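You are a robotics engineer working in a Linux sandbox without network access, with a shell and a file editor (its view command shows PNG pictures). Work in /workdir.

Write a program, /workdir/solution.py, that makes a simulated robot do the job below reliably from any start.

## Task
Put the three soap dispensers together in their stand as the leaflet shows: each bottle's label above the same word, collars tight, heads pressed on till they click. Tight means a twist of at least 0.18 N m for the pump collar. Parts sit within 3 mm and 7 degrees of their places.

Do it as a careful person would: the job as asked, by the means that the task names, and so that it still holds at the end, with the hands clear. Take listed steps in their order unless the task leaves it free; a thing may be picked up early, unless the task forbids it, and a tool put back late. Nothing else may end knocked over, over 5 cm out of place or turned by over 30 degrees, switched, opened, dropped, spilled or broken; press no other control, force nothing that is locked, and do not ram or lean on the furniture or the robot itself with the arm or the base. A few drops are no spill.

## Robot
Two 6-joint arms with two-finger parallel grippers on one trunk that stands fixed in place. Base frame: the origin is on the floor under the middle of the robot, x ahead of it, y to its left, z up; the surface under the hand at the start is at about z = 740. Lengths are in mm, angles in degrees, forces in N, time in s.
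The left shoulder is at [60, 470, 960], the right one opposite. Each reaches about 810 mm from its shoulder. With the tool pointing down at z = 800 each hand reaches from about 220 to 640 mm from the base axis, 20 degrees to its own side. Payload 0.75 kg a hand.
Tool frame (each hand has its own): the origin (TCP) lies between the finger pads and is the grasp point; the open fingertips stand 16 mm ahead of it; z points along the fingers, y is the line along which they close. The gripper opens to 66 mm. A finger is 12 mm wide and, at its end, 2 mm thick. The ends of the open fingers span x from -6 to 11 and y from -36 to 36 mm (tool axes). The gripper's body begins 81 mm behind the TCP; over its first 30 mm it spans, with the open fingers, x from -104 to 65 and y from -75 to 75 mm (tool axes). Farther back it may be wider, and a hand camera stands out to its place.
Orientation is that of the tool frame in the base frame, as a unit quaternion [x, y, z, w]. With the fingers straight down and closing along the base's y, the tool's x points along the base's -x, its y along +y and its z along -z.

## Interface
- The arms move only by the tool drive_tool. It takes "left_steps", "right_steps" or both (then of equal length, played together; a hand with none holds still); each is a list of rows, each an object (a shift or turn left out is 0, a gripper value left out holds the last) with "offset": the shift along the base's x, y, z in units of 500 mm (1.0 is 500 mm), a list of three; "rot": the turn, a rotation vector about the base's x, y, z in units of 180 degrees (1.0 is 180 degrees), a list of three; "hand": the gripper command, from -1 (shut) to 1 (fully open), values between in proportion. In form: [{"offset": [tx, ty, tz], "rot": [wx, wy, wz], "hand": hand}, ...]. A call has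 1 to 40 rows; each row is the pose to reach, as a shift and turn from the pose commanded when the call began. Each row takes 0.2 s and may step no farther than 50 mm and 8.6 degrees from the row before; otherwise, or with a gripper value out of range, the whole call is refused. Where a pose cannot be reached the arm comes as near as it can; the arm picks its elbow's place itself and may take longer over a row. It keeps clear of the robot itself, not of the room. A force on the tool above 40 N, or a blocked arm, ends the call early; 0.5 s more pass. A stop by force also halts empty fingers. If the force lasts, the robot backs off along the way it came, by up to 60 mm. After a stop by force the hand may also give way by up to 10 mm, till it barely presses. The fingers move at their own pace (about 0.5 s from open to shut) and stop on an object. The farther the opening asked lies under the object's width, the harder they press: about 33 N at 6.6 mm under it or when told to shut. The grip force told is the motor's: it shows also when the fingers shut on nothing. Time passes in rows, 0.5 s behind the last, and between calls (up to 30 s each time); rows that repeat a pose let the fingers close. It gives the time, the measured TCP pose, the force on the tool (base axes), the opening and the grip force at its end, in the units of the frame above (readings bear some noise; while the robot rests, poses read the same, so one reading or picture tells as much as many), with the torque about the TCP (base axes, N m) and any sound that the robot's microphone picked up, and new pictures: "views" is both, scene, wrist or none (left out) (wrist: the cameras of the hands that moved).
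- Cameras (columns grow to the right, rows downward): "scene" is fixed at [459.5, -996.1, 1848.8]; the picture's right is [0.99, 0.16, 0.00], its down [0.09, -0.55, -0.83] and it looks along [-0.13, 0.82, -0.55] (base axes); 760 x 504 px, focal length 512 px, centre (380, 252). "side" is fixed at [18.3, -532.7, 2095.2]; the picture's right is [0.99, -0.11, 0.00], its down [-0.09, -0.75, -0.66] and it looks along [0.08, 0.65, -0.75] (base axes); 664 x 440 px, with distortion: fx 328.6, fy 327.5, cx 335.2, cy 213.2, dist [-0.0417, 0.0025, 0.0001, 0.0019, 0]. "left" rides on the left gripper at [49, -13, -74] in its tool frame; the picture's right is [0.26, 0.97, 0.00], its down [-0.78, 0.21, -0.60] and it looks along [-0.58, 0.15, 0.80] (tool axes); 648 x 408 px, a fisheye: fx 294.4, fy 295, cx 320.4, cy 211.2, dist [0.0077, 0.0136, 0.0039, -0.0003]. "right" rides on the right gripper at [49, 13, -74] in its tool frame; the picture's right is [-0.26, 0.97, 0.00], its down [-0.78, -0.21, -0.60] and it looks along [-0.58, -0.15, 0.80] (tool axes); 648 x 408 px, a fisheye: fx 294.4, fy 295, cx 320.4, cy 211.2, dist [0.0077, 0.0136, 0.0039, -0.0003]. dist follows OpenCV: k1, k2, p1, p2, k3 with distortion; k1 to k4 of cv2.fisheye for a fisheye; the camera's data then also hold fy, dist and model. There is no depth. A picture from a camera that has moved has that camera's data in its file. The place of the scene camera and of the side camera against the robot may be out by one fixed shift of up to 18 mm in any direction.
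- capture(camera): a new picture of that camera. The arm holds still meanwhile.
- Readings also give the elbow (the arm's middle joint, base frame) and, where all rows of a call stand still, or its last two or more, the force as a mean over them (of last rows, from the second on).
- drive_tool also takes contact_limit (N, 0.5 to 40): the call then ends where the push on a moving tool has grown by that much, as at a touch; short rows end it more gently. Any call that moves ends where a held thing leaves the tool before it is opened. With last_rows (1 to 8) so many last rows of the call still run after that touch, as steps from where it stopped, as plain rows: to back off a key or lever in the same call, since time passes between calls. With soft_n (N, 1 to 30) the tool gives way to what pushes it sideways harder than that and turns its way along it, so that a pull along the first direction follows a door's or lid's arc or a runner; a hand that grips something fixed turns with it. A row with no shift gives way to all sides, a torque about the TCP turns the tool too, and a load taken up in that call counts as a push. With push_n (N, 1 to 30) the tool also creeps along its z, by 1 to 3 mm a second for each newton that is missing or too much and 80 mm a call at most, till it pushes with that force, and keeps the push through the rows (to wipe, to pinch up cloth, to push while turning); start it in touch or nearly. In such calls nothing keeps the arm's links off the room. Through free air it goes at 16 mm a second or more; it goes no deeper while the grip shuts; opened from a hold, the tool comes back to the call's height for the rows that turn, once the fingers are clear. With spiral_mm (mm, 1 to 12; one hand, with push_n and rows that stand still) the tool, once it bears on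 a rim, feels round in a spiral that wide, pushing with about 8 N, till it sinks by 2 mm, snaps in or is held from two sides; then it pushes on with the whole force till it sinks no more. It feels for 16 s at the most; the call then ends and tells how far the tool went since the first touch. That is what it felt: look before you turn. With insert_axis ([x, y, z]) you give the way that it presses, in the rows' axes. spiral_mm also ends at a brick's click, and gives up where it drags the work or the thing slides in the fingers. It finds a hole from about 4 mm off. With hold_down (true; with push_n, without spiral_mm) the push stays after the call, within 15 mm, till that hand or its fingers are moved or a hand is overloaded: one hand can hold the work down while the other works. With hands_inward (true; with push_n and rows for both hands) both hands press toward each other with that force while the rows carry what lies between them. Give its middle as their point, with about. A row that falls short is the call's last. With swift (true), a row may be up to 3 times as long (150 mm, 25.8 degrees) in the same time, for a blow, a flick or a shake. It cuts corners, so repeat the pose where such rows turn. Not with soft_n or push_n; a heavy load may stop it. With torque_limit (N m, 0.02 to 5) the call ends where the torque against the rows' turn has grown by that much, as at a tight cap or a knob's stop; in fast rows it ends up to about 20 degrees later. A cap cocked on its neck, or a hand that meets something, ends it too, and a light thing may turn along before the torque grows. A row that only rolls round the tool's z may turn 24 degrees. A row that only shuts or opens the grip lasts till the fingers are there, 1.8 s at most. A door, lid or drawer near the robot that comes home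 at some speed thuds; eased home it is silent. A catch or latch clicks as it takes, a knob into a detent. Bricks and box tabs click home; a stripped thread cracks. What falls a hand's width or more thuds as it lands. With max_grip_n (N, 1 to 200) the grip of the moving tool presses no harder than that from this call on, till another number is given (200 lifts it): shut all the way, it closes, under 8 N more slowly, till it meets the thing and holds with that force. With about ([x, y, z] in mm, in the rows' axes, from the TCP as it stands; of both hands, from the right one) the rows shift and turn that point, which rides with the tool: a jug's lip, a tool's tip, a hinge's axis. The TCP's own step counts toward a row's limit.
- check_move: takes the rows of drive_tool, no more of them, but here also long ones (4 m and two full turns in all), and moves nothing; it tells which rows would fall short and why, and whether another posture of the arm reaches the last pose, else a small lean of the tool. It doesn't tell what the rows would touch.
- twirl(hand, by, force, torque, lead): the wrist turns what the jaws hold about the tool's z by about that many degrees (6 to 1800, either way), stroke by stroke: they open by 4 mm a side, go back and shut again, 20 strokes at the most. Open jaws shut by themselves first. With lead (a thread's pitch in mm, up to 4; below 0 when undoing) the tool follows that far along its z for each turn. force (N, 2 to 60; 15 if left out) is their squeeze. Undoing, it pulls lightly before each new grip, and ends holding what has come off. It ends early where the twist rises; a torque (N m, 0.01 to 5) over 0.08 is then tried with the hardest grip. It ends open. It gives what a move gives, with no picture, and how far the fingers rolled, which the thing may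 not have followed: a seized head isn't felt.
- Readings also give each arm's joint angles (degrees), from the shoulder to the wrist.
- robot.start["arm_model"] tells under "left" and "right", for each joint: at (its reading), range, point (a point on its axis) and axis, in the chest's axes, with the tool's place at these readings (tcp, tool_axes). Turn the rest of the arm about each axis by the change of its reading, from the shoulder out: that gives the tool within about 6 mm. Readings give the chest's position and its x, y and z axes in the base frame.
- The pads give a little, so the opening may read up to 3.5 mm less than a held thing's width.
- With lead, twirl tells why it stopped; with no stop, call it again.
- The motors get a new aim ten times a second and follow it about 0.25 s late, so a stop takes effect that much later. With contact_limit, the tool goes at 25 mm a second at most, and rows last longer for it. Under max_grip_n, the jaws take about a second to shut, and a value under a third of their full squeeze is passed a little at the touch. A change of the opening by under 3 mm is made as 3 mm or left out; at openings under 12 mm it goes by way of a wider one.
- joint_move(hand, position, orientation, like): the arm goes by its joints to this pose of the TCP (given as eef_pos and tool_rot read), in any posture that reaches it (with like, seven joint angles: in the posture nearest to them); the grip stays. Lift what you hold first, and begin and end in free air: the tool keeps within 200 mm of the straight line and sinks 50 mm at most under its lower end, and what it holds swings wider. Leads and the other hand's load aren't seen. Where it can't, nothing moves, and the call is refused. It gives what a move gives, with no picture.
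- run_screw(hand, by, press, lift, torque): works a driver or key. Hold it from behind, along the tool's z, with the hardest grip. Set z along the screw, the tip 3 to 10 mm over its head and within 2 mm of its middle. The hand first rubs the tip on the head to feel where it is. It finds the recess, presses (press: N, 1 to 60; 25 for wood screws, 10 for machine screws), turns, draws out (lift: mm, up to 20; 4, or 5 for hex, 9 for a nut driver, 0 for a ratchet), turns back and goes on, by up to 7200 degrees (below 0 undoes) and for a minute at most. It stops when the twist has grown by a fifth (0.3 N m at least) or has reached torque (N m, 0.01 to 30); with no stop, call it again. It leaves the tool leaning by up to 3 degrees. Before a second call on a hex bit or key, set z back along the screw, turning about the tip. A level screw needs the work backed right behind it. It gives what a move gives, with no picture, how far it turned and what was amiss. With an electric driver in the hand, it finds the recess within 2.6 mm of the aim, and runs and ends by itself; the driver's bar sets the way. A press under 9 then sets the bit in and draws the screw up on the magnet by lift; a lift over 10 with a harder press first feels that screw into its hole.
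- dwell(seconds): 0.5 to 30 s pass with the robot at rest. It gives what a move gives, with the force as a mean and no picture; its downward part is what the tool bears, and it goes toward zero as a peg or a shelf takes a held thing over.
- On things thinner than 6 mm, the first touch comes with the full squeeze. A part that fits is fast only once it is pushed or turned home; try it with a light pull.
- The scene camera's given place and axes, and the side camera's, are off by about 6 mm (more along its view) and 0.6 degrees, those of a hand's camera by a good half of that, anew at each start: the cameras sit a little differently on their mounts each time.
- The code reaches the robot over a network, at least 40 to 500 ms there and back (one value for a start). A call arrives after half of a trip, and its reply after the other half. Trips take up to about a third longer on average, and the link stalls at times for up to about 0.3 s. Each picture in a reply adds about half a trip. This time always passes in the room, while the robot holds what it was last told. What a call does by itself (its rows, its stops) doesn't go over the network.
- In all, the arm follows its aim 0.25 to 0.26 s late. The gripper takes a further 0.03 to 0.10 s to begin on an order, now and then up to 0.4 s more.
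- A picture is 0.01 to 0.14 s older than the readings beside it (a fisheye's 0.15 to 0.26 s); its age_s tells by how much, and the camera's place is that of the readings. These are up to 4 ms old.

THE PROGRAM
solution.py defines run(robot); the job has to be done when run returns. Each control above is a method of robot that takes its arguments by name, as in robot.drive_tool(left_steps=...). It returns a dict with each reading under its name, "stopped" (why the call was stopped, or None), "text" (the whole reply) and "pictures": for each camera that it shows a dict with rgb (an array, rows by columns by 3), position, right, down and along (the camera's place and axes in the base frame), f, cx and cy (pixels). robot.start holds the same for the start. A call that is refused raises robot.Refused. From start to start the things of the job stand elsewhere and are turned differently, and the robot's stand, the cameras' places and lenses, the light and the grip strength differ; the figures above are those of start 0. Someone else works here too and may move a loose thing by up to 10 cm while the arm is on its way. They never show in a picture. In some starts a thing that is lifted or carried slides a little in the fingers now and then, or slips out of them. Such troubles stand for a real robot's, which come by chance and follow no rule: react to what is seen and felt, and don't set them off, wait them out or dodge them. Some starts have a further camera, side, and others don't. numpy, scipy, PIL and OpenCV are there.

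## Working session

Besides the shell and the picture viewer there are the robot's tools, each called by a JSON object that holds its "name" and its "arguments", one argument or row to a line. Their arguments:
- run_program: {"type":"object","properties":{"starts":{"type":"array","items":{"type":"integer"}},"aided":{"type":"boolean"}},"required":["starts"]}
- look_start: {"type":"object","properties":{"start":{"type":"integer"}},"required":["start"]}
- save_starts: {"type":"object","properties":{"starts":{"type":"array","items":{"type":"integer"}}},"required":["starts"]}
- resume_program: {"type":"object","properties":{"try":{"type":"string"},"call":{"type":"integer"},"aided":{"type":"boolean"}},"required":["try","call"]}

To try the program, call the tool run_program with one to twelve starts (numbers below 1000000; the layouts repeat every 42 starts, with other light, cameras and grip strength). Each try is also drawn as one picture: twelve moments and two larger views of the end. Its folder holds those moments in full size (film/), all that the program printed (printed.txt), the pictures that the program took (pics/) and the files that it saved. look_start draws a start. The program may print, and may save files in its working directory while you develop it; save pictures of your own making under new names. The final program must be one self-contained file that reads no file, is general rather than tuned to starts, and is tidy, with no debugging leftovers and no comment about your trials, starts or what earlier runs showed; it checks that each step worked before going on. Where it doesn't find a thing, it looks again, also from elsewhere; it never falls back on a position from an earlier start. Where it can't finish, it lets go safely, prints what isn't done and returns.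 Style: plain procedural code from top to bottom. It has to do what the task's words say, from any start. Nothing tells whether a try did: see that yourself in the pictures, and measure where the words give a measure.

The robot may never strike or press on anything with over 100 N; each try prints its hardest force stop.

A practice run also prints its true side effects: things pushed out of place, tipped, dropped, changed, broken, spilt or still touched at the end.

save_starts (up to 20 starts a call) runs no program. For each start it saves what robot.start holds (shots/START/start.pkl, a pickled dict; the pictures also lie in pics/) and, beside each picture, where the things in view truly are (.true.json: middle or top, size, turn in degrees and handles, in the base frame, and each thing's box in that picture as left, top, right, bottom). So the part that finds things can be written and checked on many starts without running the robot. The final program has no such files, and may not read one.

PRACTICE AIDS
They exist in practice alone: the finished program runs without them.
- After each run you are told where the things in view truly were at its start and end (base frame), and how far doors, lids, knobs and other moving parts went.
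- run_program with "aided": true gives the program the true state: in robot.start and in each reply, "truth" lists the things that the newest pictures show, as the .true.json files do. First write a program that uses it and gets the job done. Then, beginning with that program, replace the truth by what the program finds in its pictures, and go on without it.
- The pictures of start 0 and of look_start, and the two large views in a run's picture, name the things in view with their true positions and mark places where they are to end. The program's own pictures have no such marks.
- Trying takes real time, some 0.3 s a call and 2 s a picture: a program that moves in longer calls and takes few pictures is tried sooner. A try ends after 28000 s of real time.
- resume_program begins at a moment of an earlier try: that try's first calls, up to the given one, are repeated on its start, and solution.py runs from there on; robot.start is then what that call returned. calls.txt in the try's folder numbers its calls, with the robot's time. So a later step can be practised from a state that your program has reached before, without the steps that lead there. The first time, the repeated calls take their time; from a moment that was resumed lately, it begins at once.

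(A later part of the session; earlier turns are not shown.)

View /workdir/view/a.png

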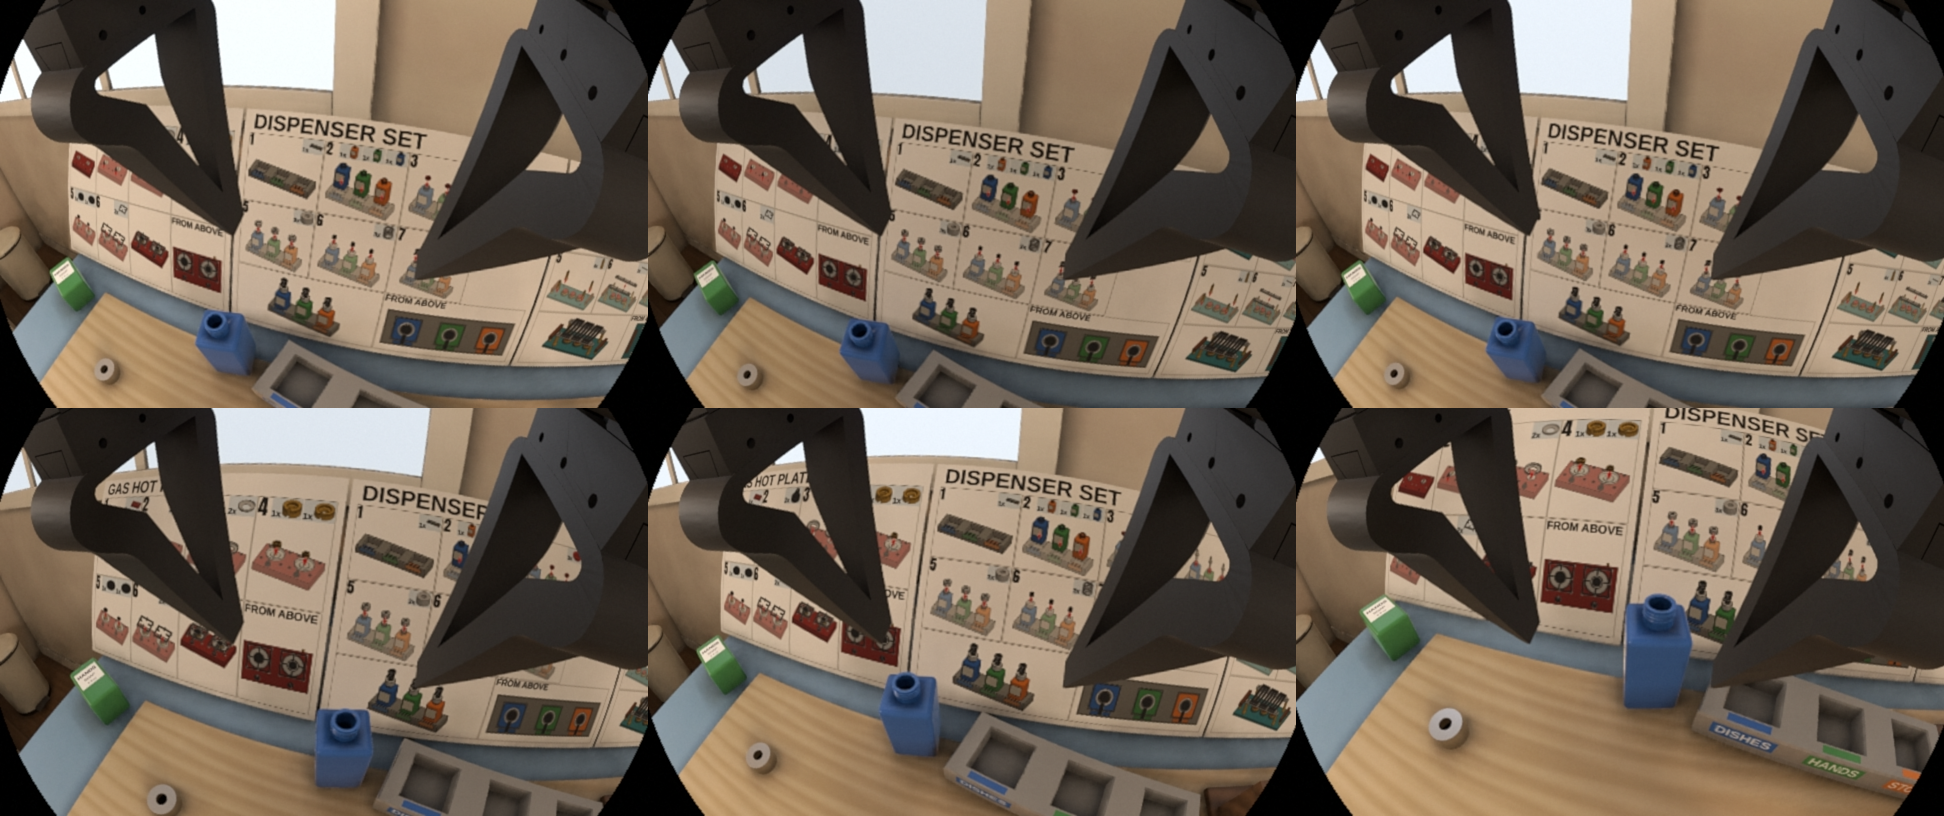

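```bash
cd /workdir; cat > tools/kin.py <<'E'
import pickle,numpy as np,json
from scipy.spatial.transform import Rotation as Rot
for s in (0,1,2,3,4,5,6,42,84):
    d=pickle.load(open(f'shots/{s}/start.pkl','rb'))
    for h in ('left','right'):
        m=d['arm_model'][h]; P=np.array(m['point']); 
        print(s,h,P[1],d['chest position'],round(np.linalg.norm(P[3]-P[1]),1),round(np.linalg.norm(P[5]-P[3]),1),round(np.linalg.norm(m['tcp']-P[5]),1),d[h+'_eef_pos'],m['at'])
        c=d['pictures'][h]; R=Rot.from_quat(d[h+'_tool_rot']).as_matrix()
        print('    cam',np.round(R.T@(c['position']-d[h+'_eef_pos']),1),np.round(R.T@c['along'],3),np.round(R.T@c['right'],3),c['f'],c['fy'],c['cx'],c['cy'],c['dist'])
E
python3 tools/kin.py
python3 - <<'E'
import json
for s in range(42):
    t=json.load(open(f'/workdir/shots/{s}/pics/000_scene.true.json'))['things']
    o=[]
    for x in t:
        if x['tilt']>3 or x['foot_top_z'][0] not in (752,764): o.append((x['name'],x['centre'],x['tilt'],x['foot_top_z']))
    print(s,o)
E
```

```text
0 left [ 60. 470.   0.] [-0.2, -0.2, 960.0] 305.9 300.0 199.7 [316.9, 156.4, 1072.0] [50.65, 9.81, 0.0, 75.22, 0.04, 95.88, 50.45]
    cam [ 49.2 -13.1 -74. ] [-0.578  0.152  0.802] [0.256 0.967 0.001] 294.4 295.0 320.4 211.2 [ 0.0077  0.0136  0.0039 -0.0003]
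0 right [  60. -470.    0.] [-0.2, -0.2, 960.0] 305.9 300.0 199.7 [273.2, -93.3, 1080.9] [60.53, 15.94, 0.0, 64.74, -0.03, 100.17, 60.27]
    cam [ 48.1  12.8 -73.8] [-0.577 -0.152  0.802] [-0.256  0.967 -0.001] 294.4 295.0 320.4 211.2 [ 0.0077  0.0136  0.0039 -0.0003]
1 left [ 60. 470.   0.] [-0.1, -0.0, 960.1] 305.9 300.0 199.8 [323.6, 141.5, 1026.8] [51.26, 12.79, 0.0, 79.66, 0.08, 88.43, 51.05]
    cam [ 49.4 -12.8 -74. ] [-0.577  0.153  0.802] [0.257 0.966 0.001] 294.4 295.0 320.4 211.2 [ 0.0077  0.0136  0.0039 -0.0003]
1 right [  60. -470.    0.] [-0.1, -0.0, 960.1] 305.9 300.1 199.7 [315.0, -159.6, 1083.1] [50.64, 9.27, 0.0, 73.78, -0.08, 97.92, 50.33]
    cam [ 48.6  12.1 -73.8] [-0.577 -0.153  0.803] [-0.255  0.967  0.001] 294.4 295.0 320.4 211.2 [ 0.0077  0.0136  0.0039 -0.0003]
2 left [ 60. 470.   0.] [-0.1, -0.0, 960.0] 305.9 300.0 199.7 [345.1, 235.9, 1079.9] [39.34, 2.44, 0.0, 83.28, 0.08, 95.05, 39.15]
    cam [ 49.  -12.8 -73.9] [-0.576  0.152  0.803] [0.256 0.967 0.   ] 294.4 295.0 320.4 211.2 [ 0.0077  0.0136  0.0039 -0.0003]
2 right [  60. -470.    0.] [-0.1, -0.0, 960.0] 305.9 300.0 199.8 [287.9, -17.2, 1056.3] [63.28, 35.68, 0.0, 37.44, 0.06, 107.92, 63.01]
    cam [ 48.4  12.2 -73.8] [-0.576 -0.153  0.803] [-0.257  0.966  0.   ] 294.4 295.0 320.4 211.2 [ 0.0077  0.0136  0.0039 -0.0003]
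3 left [ 60. 470.   0.] [0.1, -0.0, 960.1] 305.9 300.0 199.7 [341.1, 89.3, 1031.1] [53.54, 24.31, 0.0, 61.5, 0.05, 95.27, 53.33]
    cam [ 48.8 -13.5 -74.1] [-0.576  0.154  0.803] [ 0.257  0.967 -0.001] 294.4 295.0 320.4 211.2 [ 0.0077  0.0136  0.0039 -0.0003]
3 right [  60. -470.    0.] [0.1, -0.0, 960.1] 305.8 300.0 199.8 [312.2, -164.9, 1072.9] [50.42, 7.68, 0.0, 77.84, 0.02, 95.24, 50.17]
    cam [ 47.9  13.1 -74.2] [-0.577 -0.152  0.803] [-0.255  0.967 -0.   ] 294.4 295.0 320.4 211.2 [ 0.0077  0.0136  0.0039 -0.0003]
4 left [ 60. 470.   0.] [-0.0, 0.1, 959.9] 305.9 300.0 199.7 [360.9, 326.9, 1022.6] [25.42, -3.95, 0.0, 101.82, 0.03, 82.92, 25.29]
    cam [ 48.6 -12.3 -74.1] [-0.577  0.152  0.802] [0.256 0.967 0.001] 294.4 295.0 320.4 211.2 [ 0.0077  0.0136  0.0039 -0.0003]
4 right [  60. -470.    0.] [-0.0, 0.1, 959.9] 305.8 300.0 199.7 [349.3, -42.8, 972.9] [55.9, 34.52, 0.0, 55.64, -0.02, 90.77, 55.61]
    cam [ 49.1  12.5 -73.9] [-0.577 -0.153  0.802] [-0.257  0.966 -0.   ] 294.4 295.0 320.4 211.2 [ 0.0077  0.0136  0.0039 -0.0003]
5 left [ 60. 470.   0.] [0.1, 0.2, 960.1] 305.8 300.0 199.7 [273.8, 92.9, 1075.7] [60.44, 16.01, 0.0, 65.65, 0.03, 99.32, 60.27]
    cam [ 48.2 -13.6 -74.1] [-0.575  0.154  0.804] [ 0.257  0.967 -0.001] 294.4 295.0 320.4 211.2 [ 0.0077  0.0136  0.0039 -0.0003]
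5 right [  60. -470.    0.] [0.1, 0.2, 960.1] 305.8 300.0 199.7 [387.5, -221.6, 995.3] [37.17, 11.44, 0.0, 87.62, 0.04, 81.88, 36.96]
    cam [ 48.3  13.7 -73.8] [-0.575 -0.154  0.804] [-0.257  0.966  0.002] 294.4 295.0 320.4 211.2 [ 0.0077  0.0136  0.0039 -0.0003]
6 left [ 60. 470.   0.] [0.0, 0.0, 960.0] 305.9 300.0 199.7 [335.5, 107.1, 1006.6] [52.77, 20.21, 0.0, 72.59, 0.11, 88.17, 52.61]
    cam [ 48.2 -12.6 -74.2] [-0.577  0.151  0.803] [0.256 0.967 0.002] 294.4 295.0 320.4 211.2 [ 0.0077  0.0136  0.0039 -0.0003]
6 right [  60. -470.    0.] [0.0, 0.0, 960.0] 305.8 299.9 199.8 [423.4, -274.9, 1030.2] [28.27, 10.95, 0.0, 81.59, -0.09, 88.29, 28.05]
    cam [ 49.2  13.  -74.1] [-0.576 -0.155  0.802] [-0.257  0.967  0.002] 294.4 295.0 320.4 211.2 [ 0.0077  0.0136  0.0039 -0.0003]
42 left [ 60. 470.   0.] [0.1, -0.0, 959.9] 305.8 300.0 199.7 [308.1, 173.7, 1074.7] [50.06, 5.99, 0.0, 79.75, 0.02, 95.21, 49.9]
    cam [ 48.  -13.  -74.2] [-0.577  0.15   0.803] [0.255 0.967 0.002] 294.4 295.0 320.4 211.2 [ 0.0077  0.0136  0.0039 -0.0003]
42 right [  60. -470.    0.] [0.1, -0.0, 959.9] 305.9 300.0 199.7 [277.9, -77.6, 1047.9] [60.94, 18.65, 0.0, 67.04, 0.04, 95.13, 60.59]
    cam [ 49.1  13.5 -74. ] [-0.576 -0.156  0.802] [-0.258  0.966  0.002] 294.4 295.0 320.4 211.2 [ 0.0077  0.0136  0.0039 -0.0003]
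84 left [ 60. 470.   0.] [0.0, -0.1, 960.0] 305.9 299.9 199.7 [364.5, 203.4, 1008.1] [41.23, 9.96, 0.0, 87.2, 0.0, 83.81, 41.05]
    cam [ 48.4 -13.6 -73.8] [-0.577  0.154  0.802] [ 0.256  0.967 -0.002] 294.4 295.0 320.4 211.2 [ 0.0077  0.0136  0.0039 -0.0003]
84 right [  60. -470.    0.] [0.0, -0.1, 960.0] 305.9 300.0 199.7 [327.0, -132.9, 1050.6] [51.58, 14.53, 0.0, 72.63, 0.08, 93.63, 51.17]
    cam [ 49.   13.6 -73.6] [-0.576 -0.153  0.803] [-0.256  0.967  0.   ] 294.4 295.0 320.4 211.2 [ 0.0077  0.0136  0.0039 -0.0003]
0 [('green dispenser bottle', [601.0, 712.0, 765.0], 90, [740.0, 790.0])]
1 [('green dispenser bottle', [608.0, 681.0, 765.0], 90, [740.0, 790.0])]
2 []
3 [('pump collar', [450.0, 435.0, 756.0], 29, [738.0, 774.0]), ('pump head', [624.0, -81.0, 750.0], 0, [740.0, 761.0])]
4 [('neck seal', [639.0, 390.0, 751.0], 72, [735.0, 766.0])]
5 [('green dispenser bottle', [464.0, 458.0, 765.0], 90, [740.0, 790.0])]
6 []
7 []
8 []
9 []
10 []
11 []
12 []
13 [('green dispenser bottle', [472.0, 602.0, 765.0], 90, [740.0, 790.0])]
14 []
15 []
16 []
17 [('green dispenser bottle', [612.0, 186.0, 794.0], 45, [739.0, 850.0]), ('pump collar', [503.0, 407.0, 757.0], 34, [736.0, 778.0])]
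18 [('pump head', [653.0, 169.0, 749.0], 80, [729.0, 770.0])]
19 [('neck seal', [644.0, 110.0, 744.0], 0, [740.0, 749.0])]
20 []
21 [('orange dispenser bottle', [559.0, 557.0, 765.0], 90, [740.0, 790.0])]
22 []
23 []
24 [('pump spring', [652.0, 266.0, 748.0], 180, [740.0, 756.0])]
25 []
26 []
27 []
28 [('green dispenser bottle', [479.0, 548.0, 800.0], 15, [739.0, 861.0])]
29 [('green dispenser bottle', [522.0, 696.0, 765.0], 90, [740.0, 790.0])]
30 []
31 [('dispenser stand', [512.0, -76.0, 768.0], 1, [750.0, 786.0])]
32 [('pump spring', [655.0, 295.0, 748.0], 90, [737.0, 759.0]), ('pump spring', [439.0, -298.0, 748.0], 180, [740.0, 756.0])]
33 []
34 []
35 [('green dispenser bottle', [517.0, 665.0, 765.0], 90, [740.0, 790.0]), ('pump spring', [636.0, -112.0, 748.0], 0, [740.0, 756.0])]
36 [('blue dispenser bottle', [664.0, 174.0, 795.0], 42, [739.0, 852.0])]
37 [('pump spring', [643.0, -110.0, 748.0], 0, [740.0, 756.0]), ('pump head', [653.0, -318.0, 749.0], 80, [729.0, 770.0])]
38 []
39 []
40 [('pump spring', [648.0, 271.0, 748.0], 90, [740.0, 757.0])]
41 [('blue dispenser bottle', [498.0, 601.0, 765.0], 90, [740.0, 790.0])]
```

```bash
cd /workdir; cat > tools/base0.py <<'E'
import numpy as np, pickle, time
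from scipy.spatial.transform import Rotation as Rot
np.set_printoptions(suppress=True,precision=1,linewidth=200)
DOWN = np.array([[-1.,0,0],[0,1,0],[0,0,-1]])
def rz(a): return Rot.from_euler('z',a,degrees=True).as_matrix()
def ry(a): return Rot.from_euler('y',a,degrees=True).as_matrix()
def rx(a): return Rot.from_euler('x',a,degrees=True).as_matrix()
S={}
def init(robot):
    S['r']=robot; S['last']=robot.start
def pose(h):
    l=S['last']; return np.array(l[h+'_eef_pos']),Rot.from_quat(l[h+'_tool_rot']).as_matrix()
def show(h,tag=''):
    o=S['last']
    print(tag,h,'pos',o[h+'_eef_pos'],'F',o[h+'_ft_force'],'T',o[h+'_wrist_torque'],'op',o[h+'_opening'],o[h+'_grip_force'],'j',o[h+'_joint angles'],o['stopped'],'t',o['clock'])
def rel(h,d,rv=(0,0,0),hand=None,step=35,ang=7,hold=0,**kw):
    d=np.array(d,float); rv=np.array(rv,float)
    n=int(max(1,np.ceil(np.linalg.norm(d)/step),np.ceil(np.linalg.norm(rv)/ang)))
    rows=[dict(offset=list(d*min(i,n)/n/500),rot=list(rv*min(i,n)/n/180)) for i in range(1,n+1+hold)]
    if hand is not None:
        for r in rows: r['hand']=hand
    o=S['r'].drive_tool(**{h+'_steps':rows},**kw)
    S['last']=o
    return o
def go(h,p,R,**kw):
    p0,R0=pose(h); p=np.array(p,float)
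    rv=Rot.from_matrix(R@R0.T).as_rotvec(degrees=True)
    o=rel(h,p-p0,rv,**kw)
    q,Q=pose(h)
    show(h,'err %s %s'%(np.round(q-p,1),np.round(Rot.from_matrix(Q@R.T).as_rotvec(degrees=True),1)))
    return o
def ori(yaw,pitch=0): return rz(yaw)@ry(-pitch)@DOWN
E
cat tools/base0.py > solution.py; cat >> solution.py <<'E'
def run(robot):
    init(robot)
    go('right',[300,-350,1080],DOWN)
    go('left',[560,300,1100],ori(0,55))
    for y,z,x in [(300,1100,700),(230,1100,700),(150,1100,690),(150,1010,670),(220,1010,670),(300,1010,670),(300,930,640),(200,930,640)]:
        o=go('left',[x,y,z],ori(-10,55),views='wrist')
    go('left',[450,400,950],ori(0,20))
    go('left',[410,357,830],ori(0,0),views='wrist')
    go('left',[410,357,785],ori(0,0),views='wrist')
    go('left',[325,326,830],ori(0,0),views='wrist')
    go('left',[325,326,795],ori(0,0),views='wrist')
    go('left',[325,326,930],ori(0,0))
    go('left',[432,260,930],ori(0,0),views='wrist')
    go('left',[432,260,885],ori(0,0),views='wrist')
    go('left',[425,129,900],ori(0,0),views='wrist')
    go('left',[425,129,800],ori(0,0),views='wrist')
    go('left',[293,94,820],ori(0,0),views='wrist')
    go('left',[293,94,790],ori(0,0),views='wrist')
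    go('left',[293,94,950],ori(0,0))
    go('left',[293,300,1000],ori(0,0))
    go('right',[500,-153,950],ori(0,0),views='wrist')
    go('right',[540,-153,900],ori(0,0),views='wrist')
    go('right',[480,-153,880],ori(0,30),views='wrist')
    go('right',[480,-153,830],ori(0,35),views='wrist')
E
```

```text
(no output)
```

{"name": "run_program", "arguments": {
  "starts": [0]
}}

```text
start 0: the program ran to its end; ended at 49 s after 28 calls; force stops 0; side effects: none; picture: runs/006_start0/film.png
truly, at the start (base frame, mm): dispenser stand middle [570.0, 168.0, 769.0], turned -107.0 degrees; blue dispenser bottle middle [611.0, 353.0, 805.0], turned -168.0 degrees; neck seal middle [350.0, 453.0, 756.0], turned 12.0 degrees; soap pump middle [543.0, -43.0, 816.0], turned -90.0 degrees; pump spring middle [293.0, 94.0, 760.0], turned -61.0 degrees; green dispenser bottle middle [601.0, 712.0, 765.0], turned -17.0 degrees; neck seal middle [416.0, 357.0, 756.0], turned -39.0 degrees; soap pump middle [542.0, -98.0, 816.0], turned -90.0 degrees; pump spring middle [466.0, -13.0, 760.0], turned -67.0 degrees; orange dispenser bottle middle [432.0, 260.0, 805.0], turned -178.0 degrees; neck seal middle [401.0, 439.0, 756.0], turned -73.0 degrees; soap pump middle [542.0, -153.0, 816.0], turned -90.0 degrees; pump spring middle [405.0, 31.0, 760.0], turned -5.0 degrees; pump collar middle [325.0, 326.0, 761.0], turned -8.0 degrees; pump head middle [425.0, 129.0, 762.0], turned -161.0 degrees; pump collar middle [508.0, 519.0, 761.0], turned 137.0 degrees
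truly, at the end (base frame, mm): dispenser stand middle [570.0, 168.0, 769.0], turned -107.0 degrees; blue dispenser bottle middle [611.0, 353.0, 805.0], turned -168.0 degrees; neck seal middle [350.0, 453.0, 756.0], turned 12.0 degrees; soap pump middle [543.0, -43.0, 816.0], turned -90.0 degrees; pump spring middle [293.0, 94.0, 760.0], turned -61.0 degrees; green dispenser bottle middle [601.0, 712.0, 765.0], turned -17.0 degrees; neck seal middle [416.0, 357.0, 756.0], turned -39.0 degrees; soap pump middle [542.0, -98.0, 816.0], turned -90.0 degrees; pump spring middle [466.0, -13.0, 760.0], turned -67.0 degrees; orange dispenser bottle middle [432.0, 260.0, 805.0], turned -178.0 degrees; neck seal middle [401.0, 439.0, 756.0], turned -73.0 degrees; soap pump middle [542.0, -153.0, 816.0], turned -90.0 degrees; pump spring middle [405.0, 31.0, 760.0], turned -5.0 degrees; pump collar middle [325.0, 326.0, 761.0], turned -8.0 degrees; pump head middle [425.0, 129.0, 762.0], turned -161.0 degrees; pump collar middle [508.0, 519.0, 761.0], turned 137.0 degrees
 5.3] [-0.1 -0.6  0.3] left pos [324.6, 326.4, 800.3] F [1.7, -0.2, 3.4] T [0.05, 0.23, 0.11] op 66.0 0.1 j [28.6, 12.0, 0.0, 131.5, -0.2, 36.0, 28.9] None t 25.8
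err [-4.4  2.2 -9.5] [ 0.6  0.8 -0.5] left pos [320.6, 328.2, 920.5] F [-0.4, -0.8, -6.6] T [-0.01, -0.21, -0.04] op 66.0 0.1 j [28.6, -4.3, 0.0, 122.9, -0.1, 62.5, 28.3] None t 27.5
err [2.1 0.9 3.5] [-0.1 -0.2  0.2] left pos [434.1, 260.9, 933.5] F [-8.5, 4.7, -1.7] T [-0.2, -0.15, 0.01] op 66.0 0.0 j [29.2, 16.8, 0.0, 92.0, 0.0, 71.0, 29.3] None t 29.1
err [ 1.6 -1.1  6.2] [-0.3 -0.6  0.2] left pos [433.6, 258.9, 891.2] F [1.3, -1.3, 3.5] T [0.02, 0.24, -0.01] op 66.0 0.2 j [29.5, 19.7, 0.0, 96.3, -0.1, 63.4, 29.7] None t 30.6
err [-3.8  1.8 -6.9] [ 0.5  0.3 -0.7] left pos [421.2, 130.8, 893.1] F [-9.2, 9.1, -0.9] T [-0.14, -0.14, -0.01] op 66.0 0.0 j [43.3, 32.5, 0.0, 74.7, -0.1, 73.5, 42.6] None t 32.3
err [ 2.1 -4.   6.2] [-0.3 -0.2  0. ] left pos [427.1, 125.0, 806.2] F [1.5, -1.6, 4.0] T [0.14, 0.13, -0.01] op 66.0 0.2 j [43.2, 40.3, 0.0, 78.4, 0.1, 61.0, 43.1] None t 33.8
err [ -0.4   1.2 -12.7] [1.  0.7 0.1] left pos [292.6, 95.2, 807.3] F [6.7, -11.4, -4.1] T [0.17, 0.18, 0.02] op 66.0 0.1 j [58.2, 31.0, 0.0, 95.8, 0.0, 54.6, 58.2] None t 35.5
err [ 2.6 -2.1 12.4] [-0.7 -0.8  0.2] left pos [295.6, 91.9, 802.4] F [1.5, -2.8, 2.3] T [0.16, 0.21, 0.04] op 66.0 0.0 j [58.2, 31.0, 0.0, 97.0, -0.3, 51.0, 58.5] None t 36.8
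err [ -0.1   3.5 -15.9] [1.3 0.7 0.1] left pos [292.9, 97.5, 934.1] F [1.6, -0.7, -6.0] T [-0.15, -0.18, 0.0] op 66.0 0.1 j [58.0, 19.9, 0.0, 87.2, -0.1, 74.4, 58.1] None t 38.7
err [ 3.7 -5.2 14. ] [-1.1 -0.3  0. ] left pos [296.7, 294.8, 1014.0] F [6.3, -6.5, 1.4] T [-0.1, -0.25, -0.03] op 66.0 0.1 j [36.0, -11.9, 0.0, 111.9, 0.7, 79.2, 35.8] None t 40.9
err [-0.5 -1.7 -2.4] [-0.2  0.1  0.3] right pos [499.5, -154.7, 947.6] F [-11.8, -10.0, -3.0] T [0.21, -0.09, -0.03] op 66.0 0.0 j [35.7, 41.0, 0.0, 49.0, 0.0, 90.3, 35.3] None t 43.5
err [ 0.5 -0.2  1.6] [ 0.  -0.1 -0.3] right pos [540.5, -153.2, 901.6] F [-9.0, -5.8, 1.1] T [-0.22, 0.19, -0.03] op 66.0 0.1 j [33.4, 53.0, 0.0, 35.4, 0.0, 91.5, 33.7] None t 44.9
err [ -2.2   1.5 -11.3] [-0.8  1.   0.5] right pos [477.8, -151.5, 868.7] F [8.7, 8.5, -3.7] T [-0.06, 0.14, -0.09] op 66.0 0.1 j [44.9, 28.4, 0.0, 92.1, -30.7, 42.8, 63.9] None t 46.9
err [ 3.3 -1.2 14.1] [ 0.8 -1.4 -0.1] right pos [483.3, -154.2, 844.1] F [2.1, 1.6, 3.5] T [-0.13, 0.11, -0.24] op 66.0 0.1 j [45.8, 30.0, 0.0, 98.1, -48.0, 34.2, 82.6] None t 48.3
```

```bash
cd /workdir; cat > tools/mont.py <<'E'
import sys,glob,os
from PIL import Image,ImageDraw
# usage: mont.py out cols scale rot files...
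out,cols,sc,rot=sys.argv[1],int(sys.argv[2]),float(sys.argv[3]),int(sys.argv[4])
fs=sys.argv[5:]
crop=os.environ.get('CROP')
ims=[]
for f in fs:
    im=Image.open(f).convert('RGB')
    if crop: im=im.crop(tuple(map(int,crop.split(','))))
    if rot: im=im.rotate(rot)
    im=im.resize((int(im.width*sc),int(im.height*sc)),Image.BICUBIC)
    ImageDraw.Draw(im).text((3,3),'/'.join(f.split('/')[-3:]).replace('/pics',''),fill=(255,255,0))
    ims.append(im)
w=max(i.width for i in ims);h=max(i.height for i in ims)
M=Image.new('RGB',(w*cols,h*((len(ims)+cols-1)//cols)))
for i,im in enumerate(ims): M.paste(im,((i%cols)*w,(i//cols)*h))
M.save('/workdir/view/'+out+'.png')
E
cd runs/006_start0; ls pics/*.png | tr '\n' ' '; cut -c1-220 printed.txt | head -16; python3 ../../tools/mont.py a 2 1.5 180 pics/00[3-8]_left.png
```

```text
pics/000_left.png pics/000_right.png pics/000_scene.png pics/000_side.png pics/003_left.png pics/005_left.png pics/006_left.png pics/007_left.png pics/008_left.png pics/010_left.png pics/011_left.png pics/012_left.png pics/015_left.png pics/016_left.png pics/017_left.png pics/018_left.png pics/021_left.png pics/022_left.png pics/023_left.png pics/025_left.png pics/026_left.png pics/027_left.png pics/031_right.png pics/032_right.png pics/034_right.png pics/035_right.png err [ 0.5 -1.3  1.8] [ 0.3  0.3 -0.2] right pos [300.5, -351.3, 1081.8] F [7.4, 3.2, 3.3] T [-0.09, -0.05, -0.03] op 66.0 0.0 j [25.9, -17.0, 0.0, 103.7, 0.6, 93.5, 26.1] None t 2.4
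err [0.3 2.1 0.6] [-0.3  0.3 -0.6] left pos [560.3, 302.1, 1100.6] F [1.6, -0.8, 4.1] T [0.01, 0.19, 0.08] op 66.0 0.0 j [26.1, 3.6, 0.0, 94.0, -36.1, 36.1, 46.2] None t 5.0
err [-1.9 -1.7 -5.4] [0.1 0.4 0.2] left pos [698.1, 298.3, 1094.6] F [-13.8, 4.7, -4.9] T [0.02, -0.22, -0.03] op 66.0 0.1 j [16.8, 29.5, 0.0, 56.9, -9.0, 39.6, 11.0] None t 6.6
err [-1.4 -3.1 -1.2] [-0.2 -0.  -0.8] left pos [698.6, 226.9, 1098.8] F [-17.1, 7.8, -6.6] T [-0.17, -0.17, -0.08] op 66.0 0.0 j [24.0, 36.7, 0.0, 44.0, -14.9, 46.1, 18.2] None t 7.9
err [ 1.4  8.9 -4.3] [ 0.3  0.1 -0.1] left pos [691.4, 158.9, 1095.7] F [-13.4, 8.9, -4.9] T [-0.16, -0.16, -0.11] op 66.0 0.1 j [31.1, 49.7, 0.0, 20.4, -20.3, 58.7, 23.0] None t 9.6
err [ 3.1  2.2 -9.8] [0.6 0.6 0.6] left pos [673.1, 152.2, 1000.2] F [18.1, -14.2, -0.1] T [0.01, 0.16, 0.1] op 66.0 0.0 j [32.8, 40.7, 0.0, 55.3, -33.1, 36.8, 41.3] None t 11.3
err [1.3 3.9 1. ] [0.  0.2 0.6] left pos [671.3, 223.9, 1011.0] F [14.9, -7.8, 0.4] T [0.17, 0.14, 0.07] op 66.0 0.1 j [26.0, 31.3, 0.0, 70.0, -29.2, 28.1, 36.0] None t 12.6
err [-2.2 -2.8  1.7] [-0.5 -0.2 -0.5] left pos [667.8, 297.2, 1011.7] F [14.2, -5.8, -0.6] T [0.17, 0.19, 0.07] op 66.0 0.1 j [17.6, 24.8, 0.0, 81.0, -16.7, 19.9, 20.2] None t 14.2
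err [-0.9  2.2 13. ] [-0.4 -1.  -0.1] left pos [639.1, 302.2, 943.0] F [2.5, -0.7, -0.7] T [0.0, -0.04, -0.13] op 66.0 0.1 j [18.4, 24.9, 0.0, 95.7, -62.0, 7.6, 66.5] None t 15.9
err [-4.2 -1.   0.5] [ 0.4  0.  -0.8] left pos [635.8, 199.0, 930.5] F [-8.5, 6.5, 1.5] T [-0.03, -0.11, -0.24] op 66.0 0.1 j [30.2, 32.7, 0.0, 84.0, -58.6, 18.8, 68.3] None t 17.5
err [ 5.8 -3.2  1.1] [ 0.4 -0.2  0.9] left pos [455.8, 396.8, 951.1] F [10.0, -1.8, -1.2] T [0.04, -0.23, -0.07] op 66.0 0.0 j [13.0, 0.2, 0.0, 113.6, -7.0, 46.9, 17.8] None t 20.0
err [-2.2  2.5  7.8] [-0.1 -0.7  0. ] left pos [407.8, 359.5, 837.8] F [-1.8, 0.6, 1.4] T [0.01, -0.19, -0.07] op 66.0 0.0 j [17.7, 15.1, 0.0, 115.9, -0.1, 48.3, 17.8] None t 21.6
err [-1.1  0.2  1.1] [-0.2  0.2 -0.1] left pos [408.9, 357.2, 786.1] F [-1.2, 0.6, 4.0] T [0.07, 0.28, -0.01] op 66.0 0.1 j [17.8, 22.9, 0.0, 116.4, 0.4, 40.9, 17.3] None t 23.0
err [ 1.6 -0.9 -6.8] [0.  0.5 0.3] left pos [326.6, 325.1, 823.2] F [6.8, -3.1, -4.8] T [-0.17, -0.24, 0.1] op 66.0 0.0 j [28.4, 9.0, 0.0, 129.3, 0.4, 42.2, 28.3] None t 24.6
err [-0.4  0.4  5.3] [-0.1 -0.6  0.3] left pos [324.6, 326.4, 800.3] F [1.7, -0.2, 3.4] T [0.05, 0.23, 0.11] op 66.0 0.1 j [28.6, 12.0, 0.0, 131.5, -0.2, 36.0, 28.9] None t 25.8
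err [-4.4  2.2 -9.5] [ 0.6  0.8 -0.5] left pos [320.6, 328.2, 920.5] F [-0.4, -0.8, -6.6] T [-0.01, -0.21, -0.04] op 66.0 0.1 j [28.6, -4.3, 0.0, 122.9, -0.1, 62.5, 28.3] None t 27.5
```

View /workdir/view/a.png

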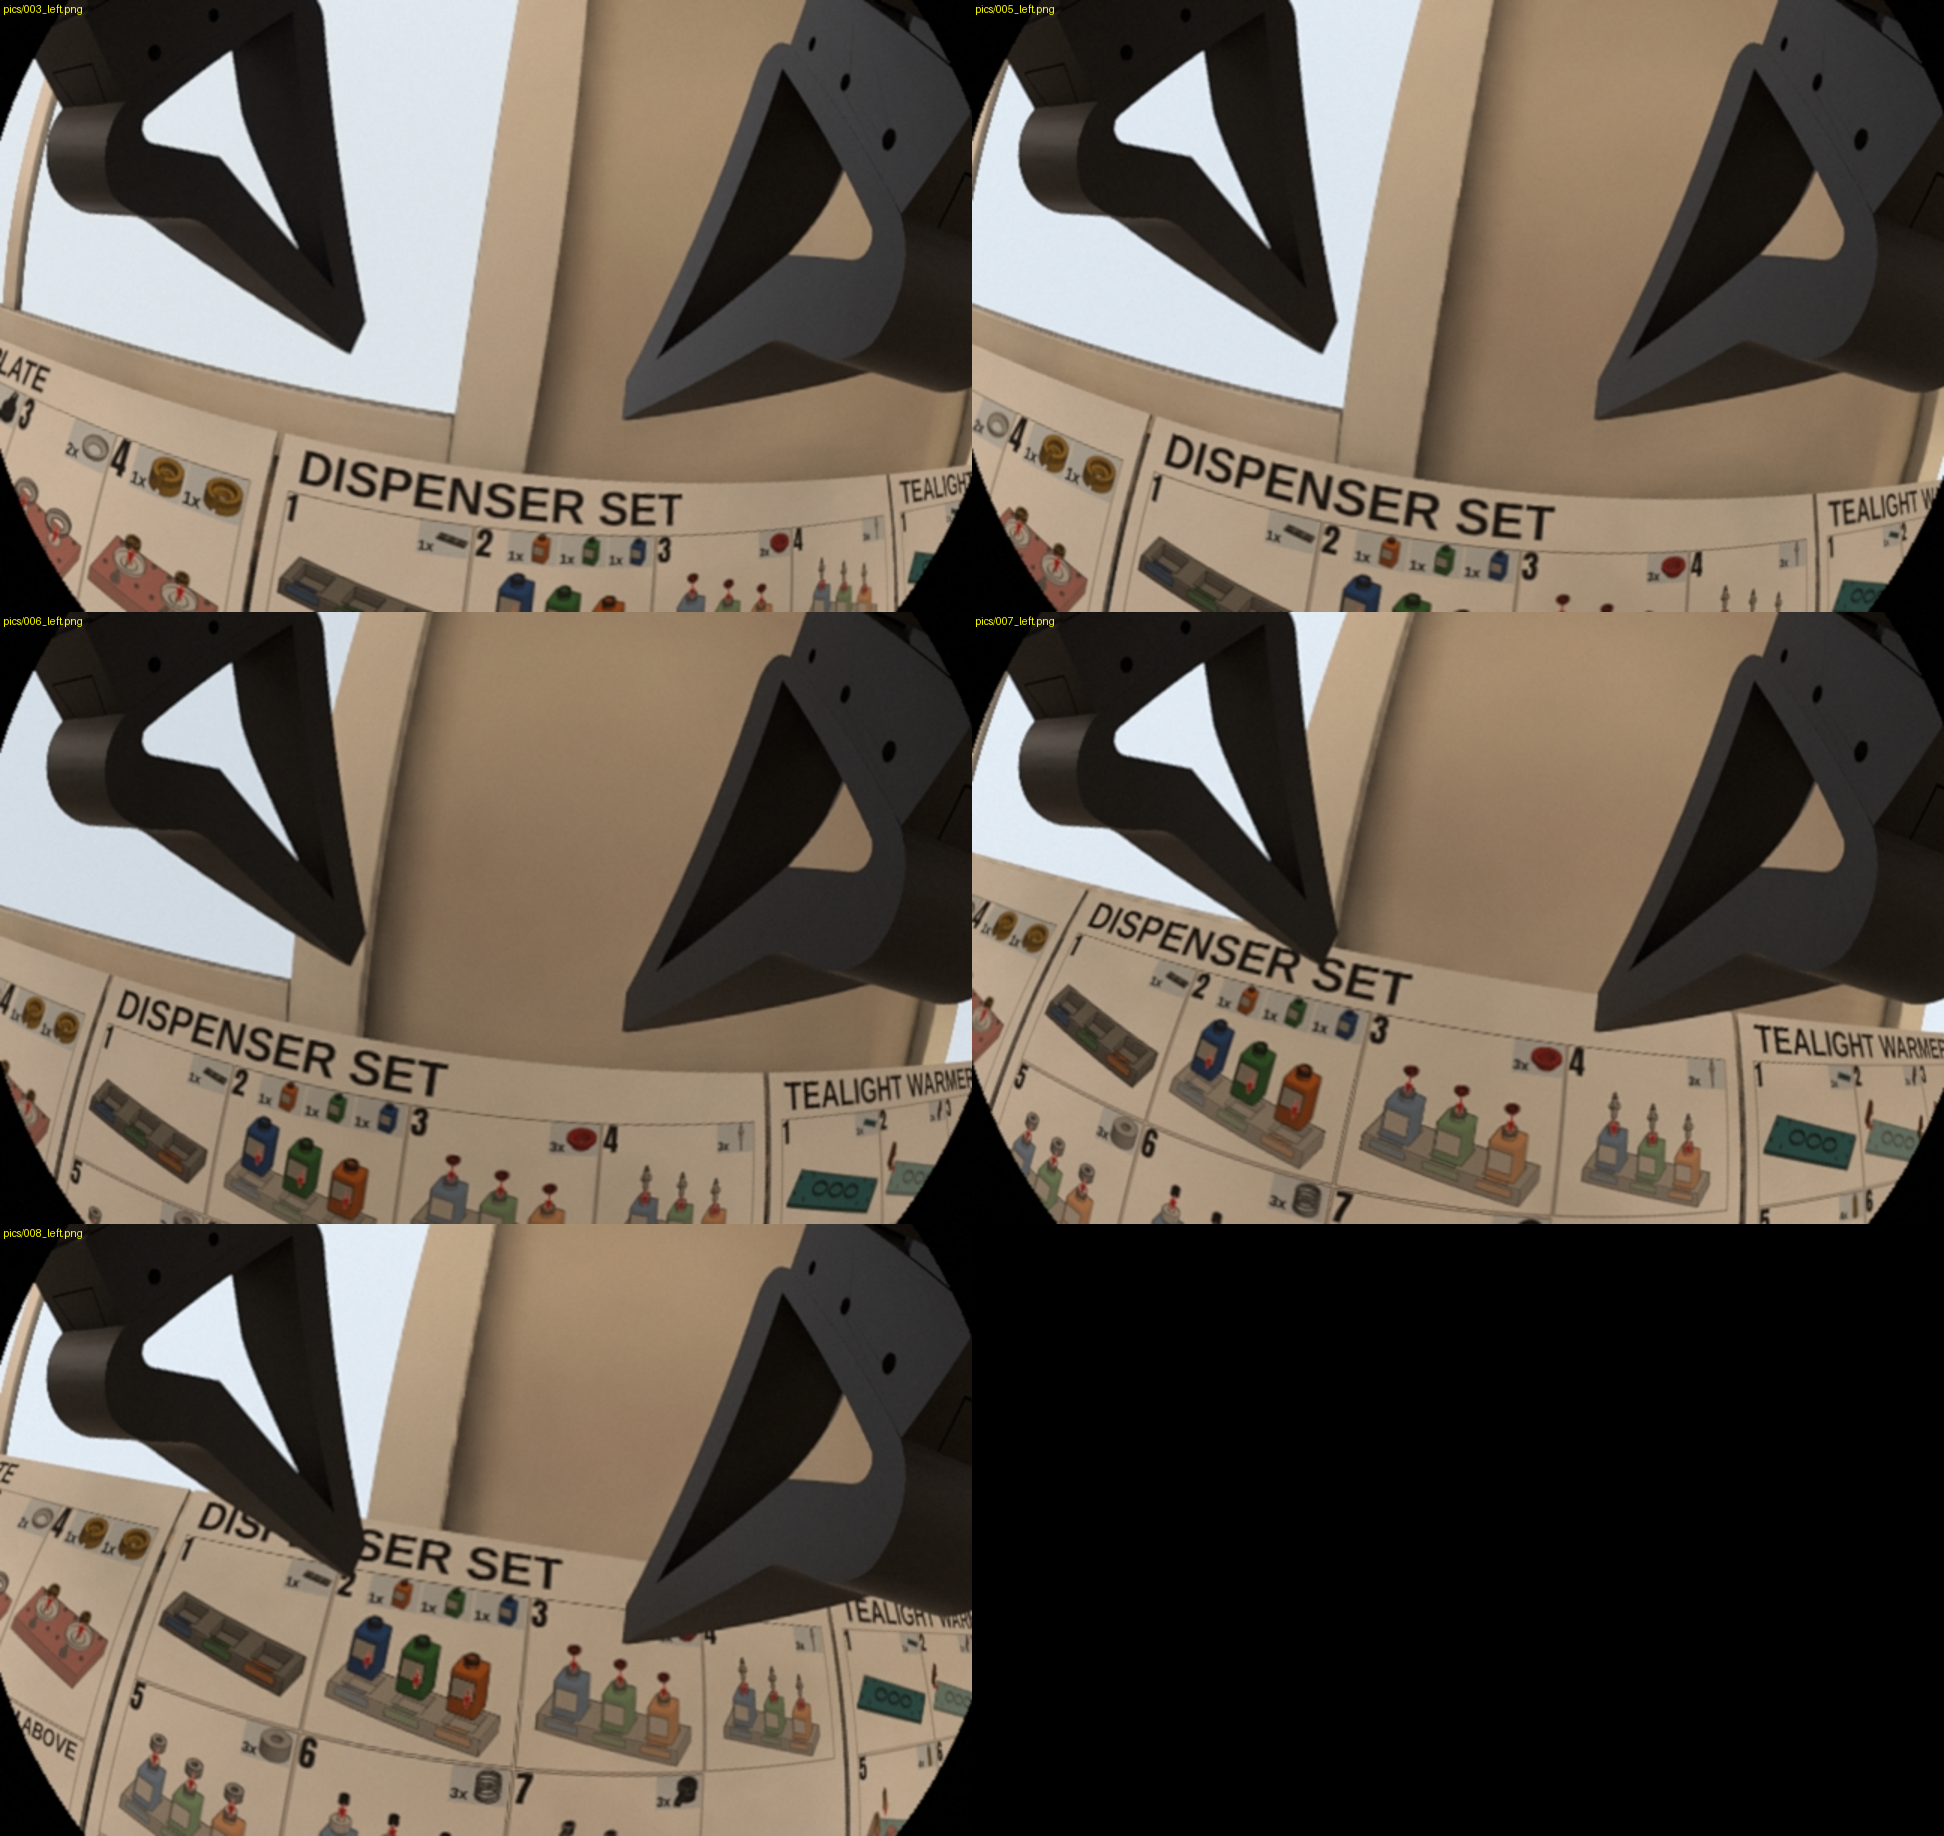

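```bash
cd /workdir/runs/006_start0; python3 ../../tools/mont.py a 2 1.5 180 pics/01[12]_left.png pics/01[5-8]_left.png;  python3 ../../tools/mont.py b 3 1 180 pics/02[1-7]_left.png pics/03*_right.png
```

```text
(no output)
```

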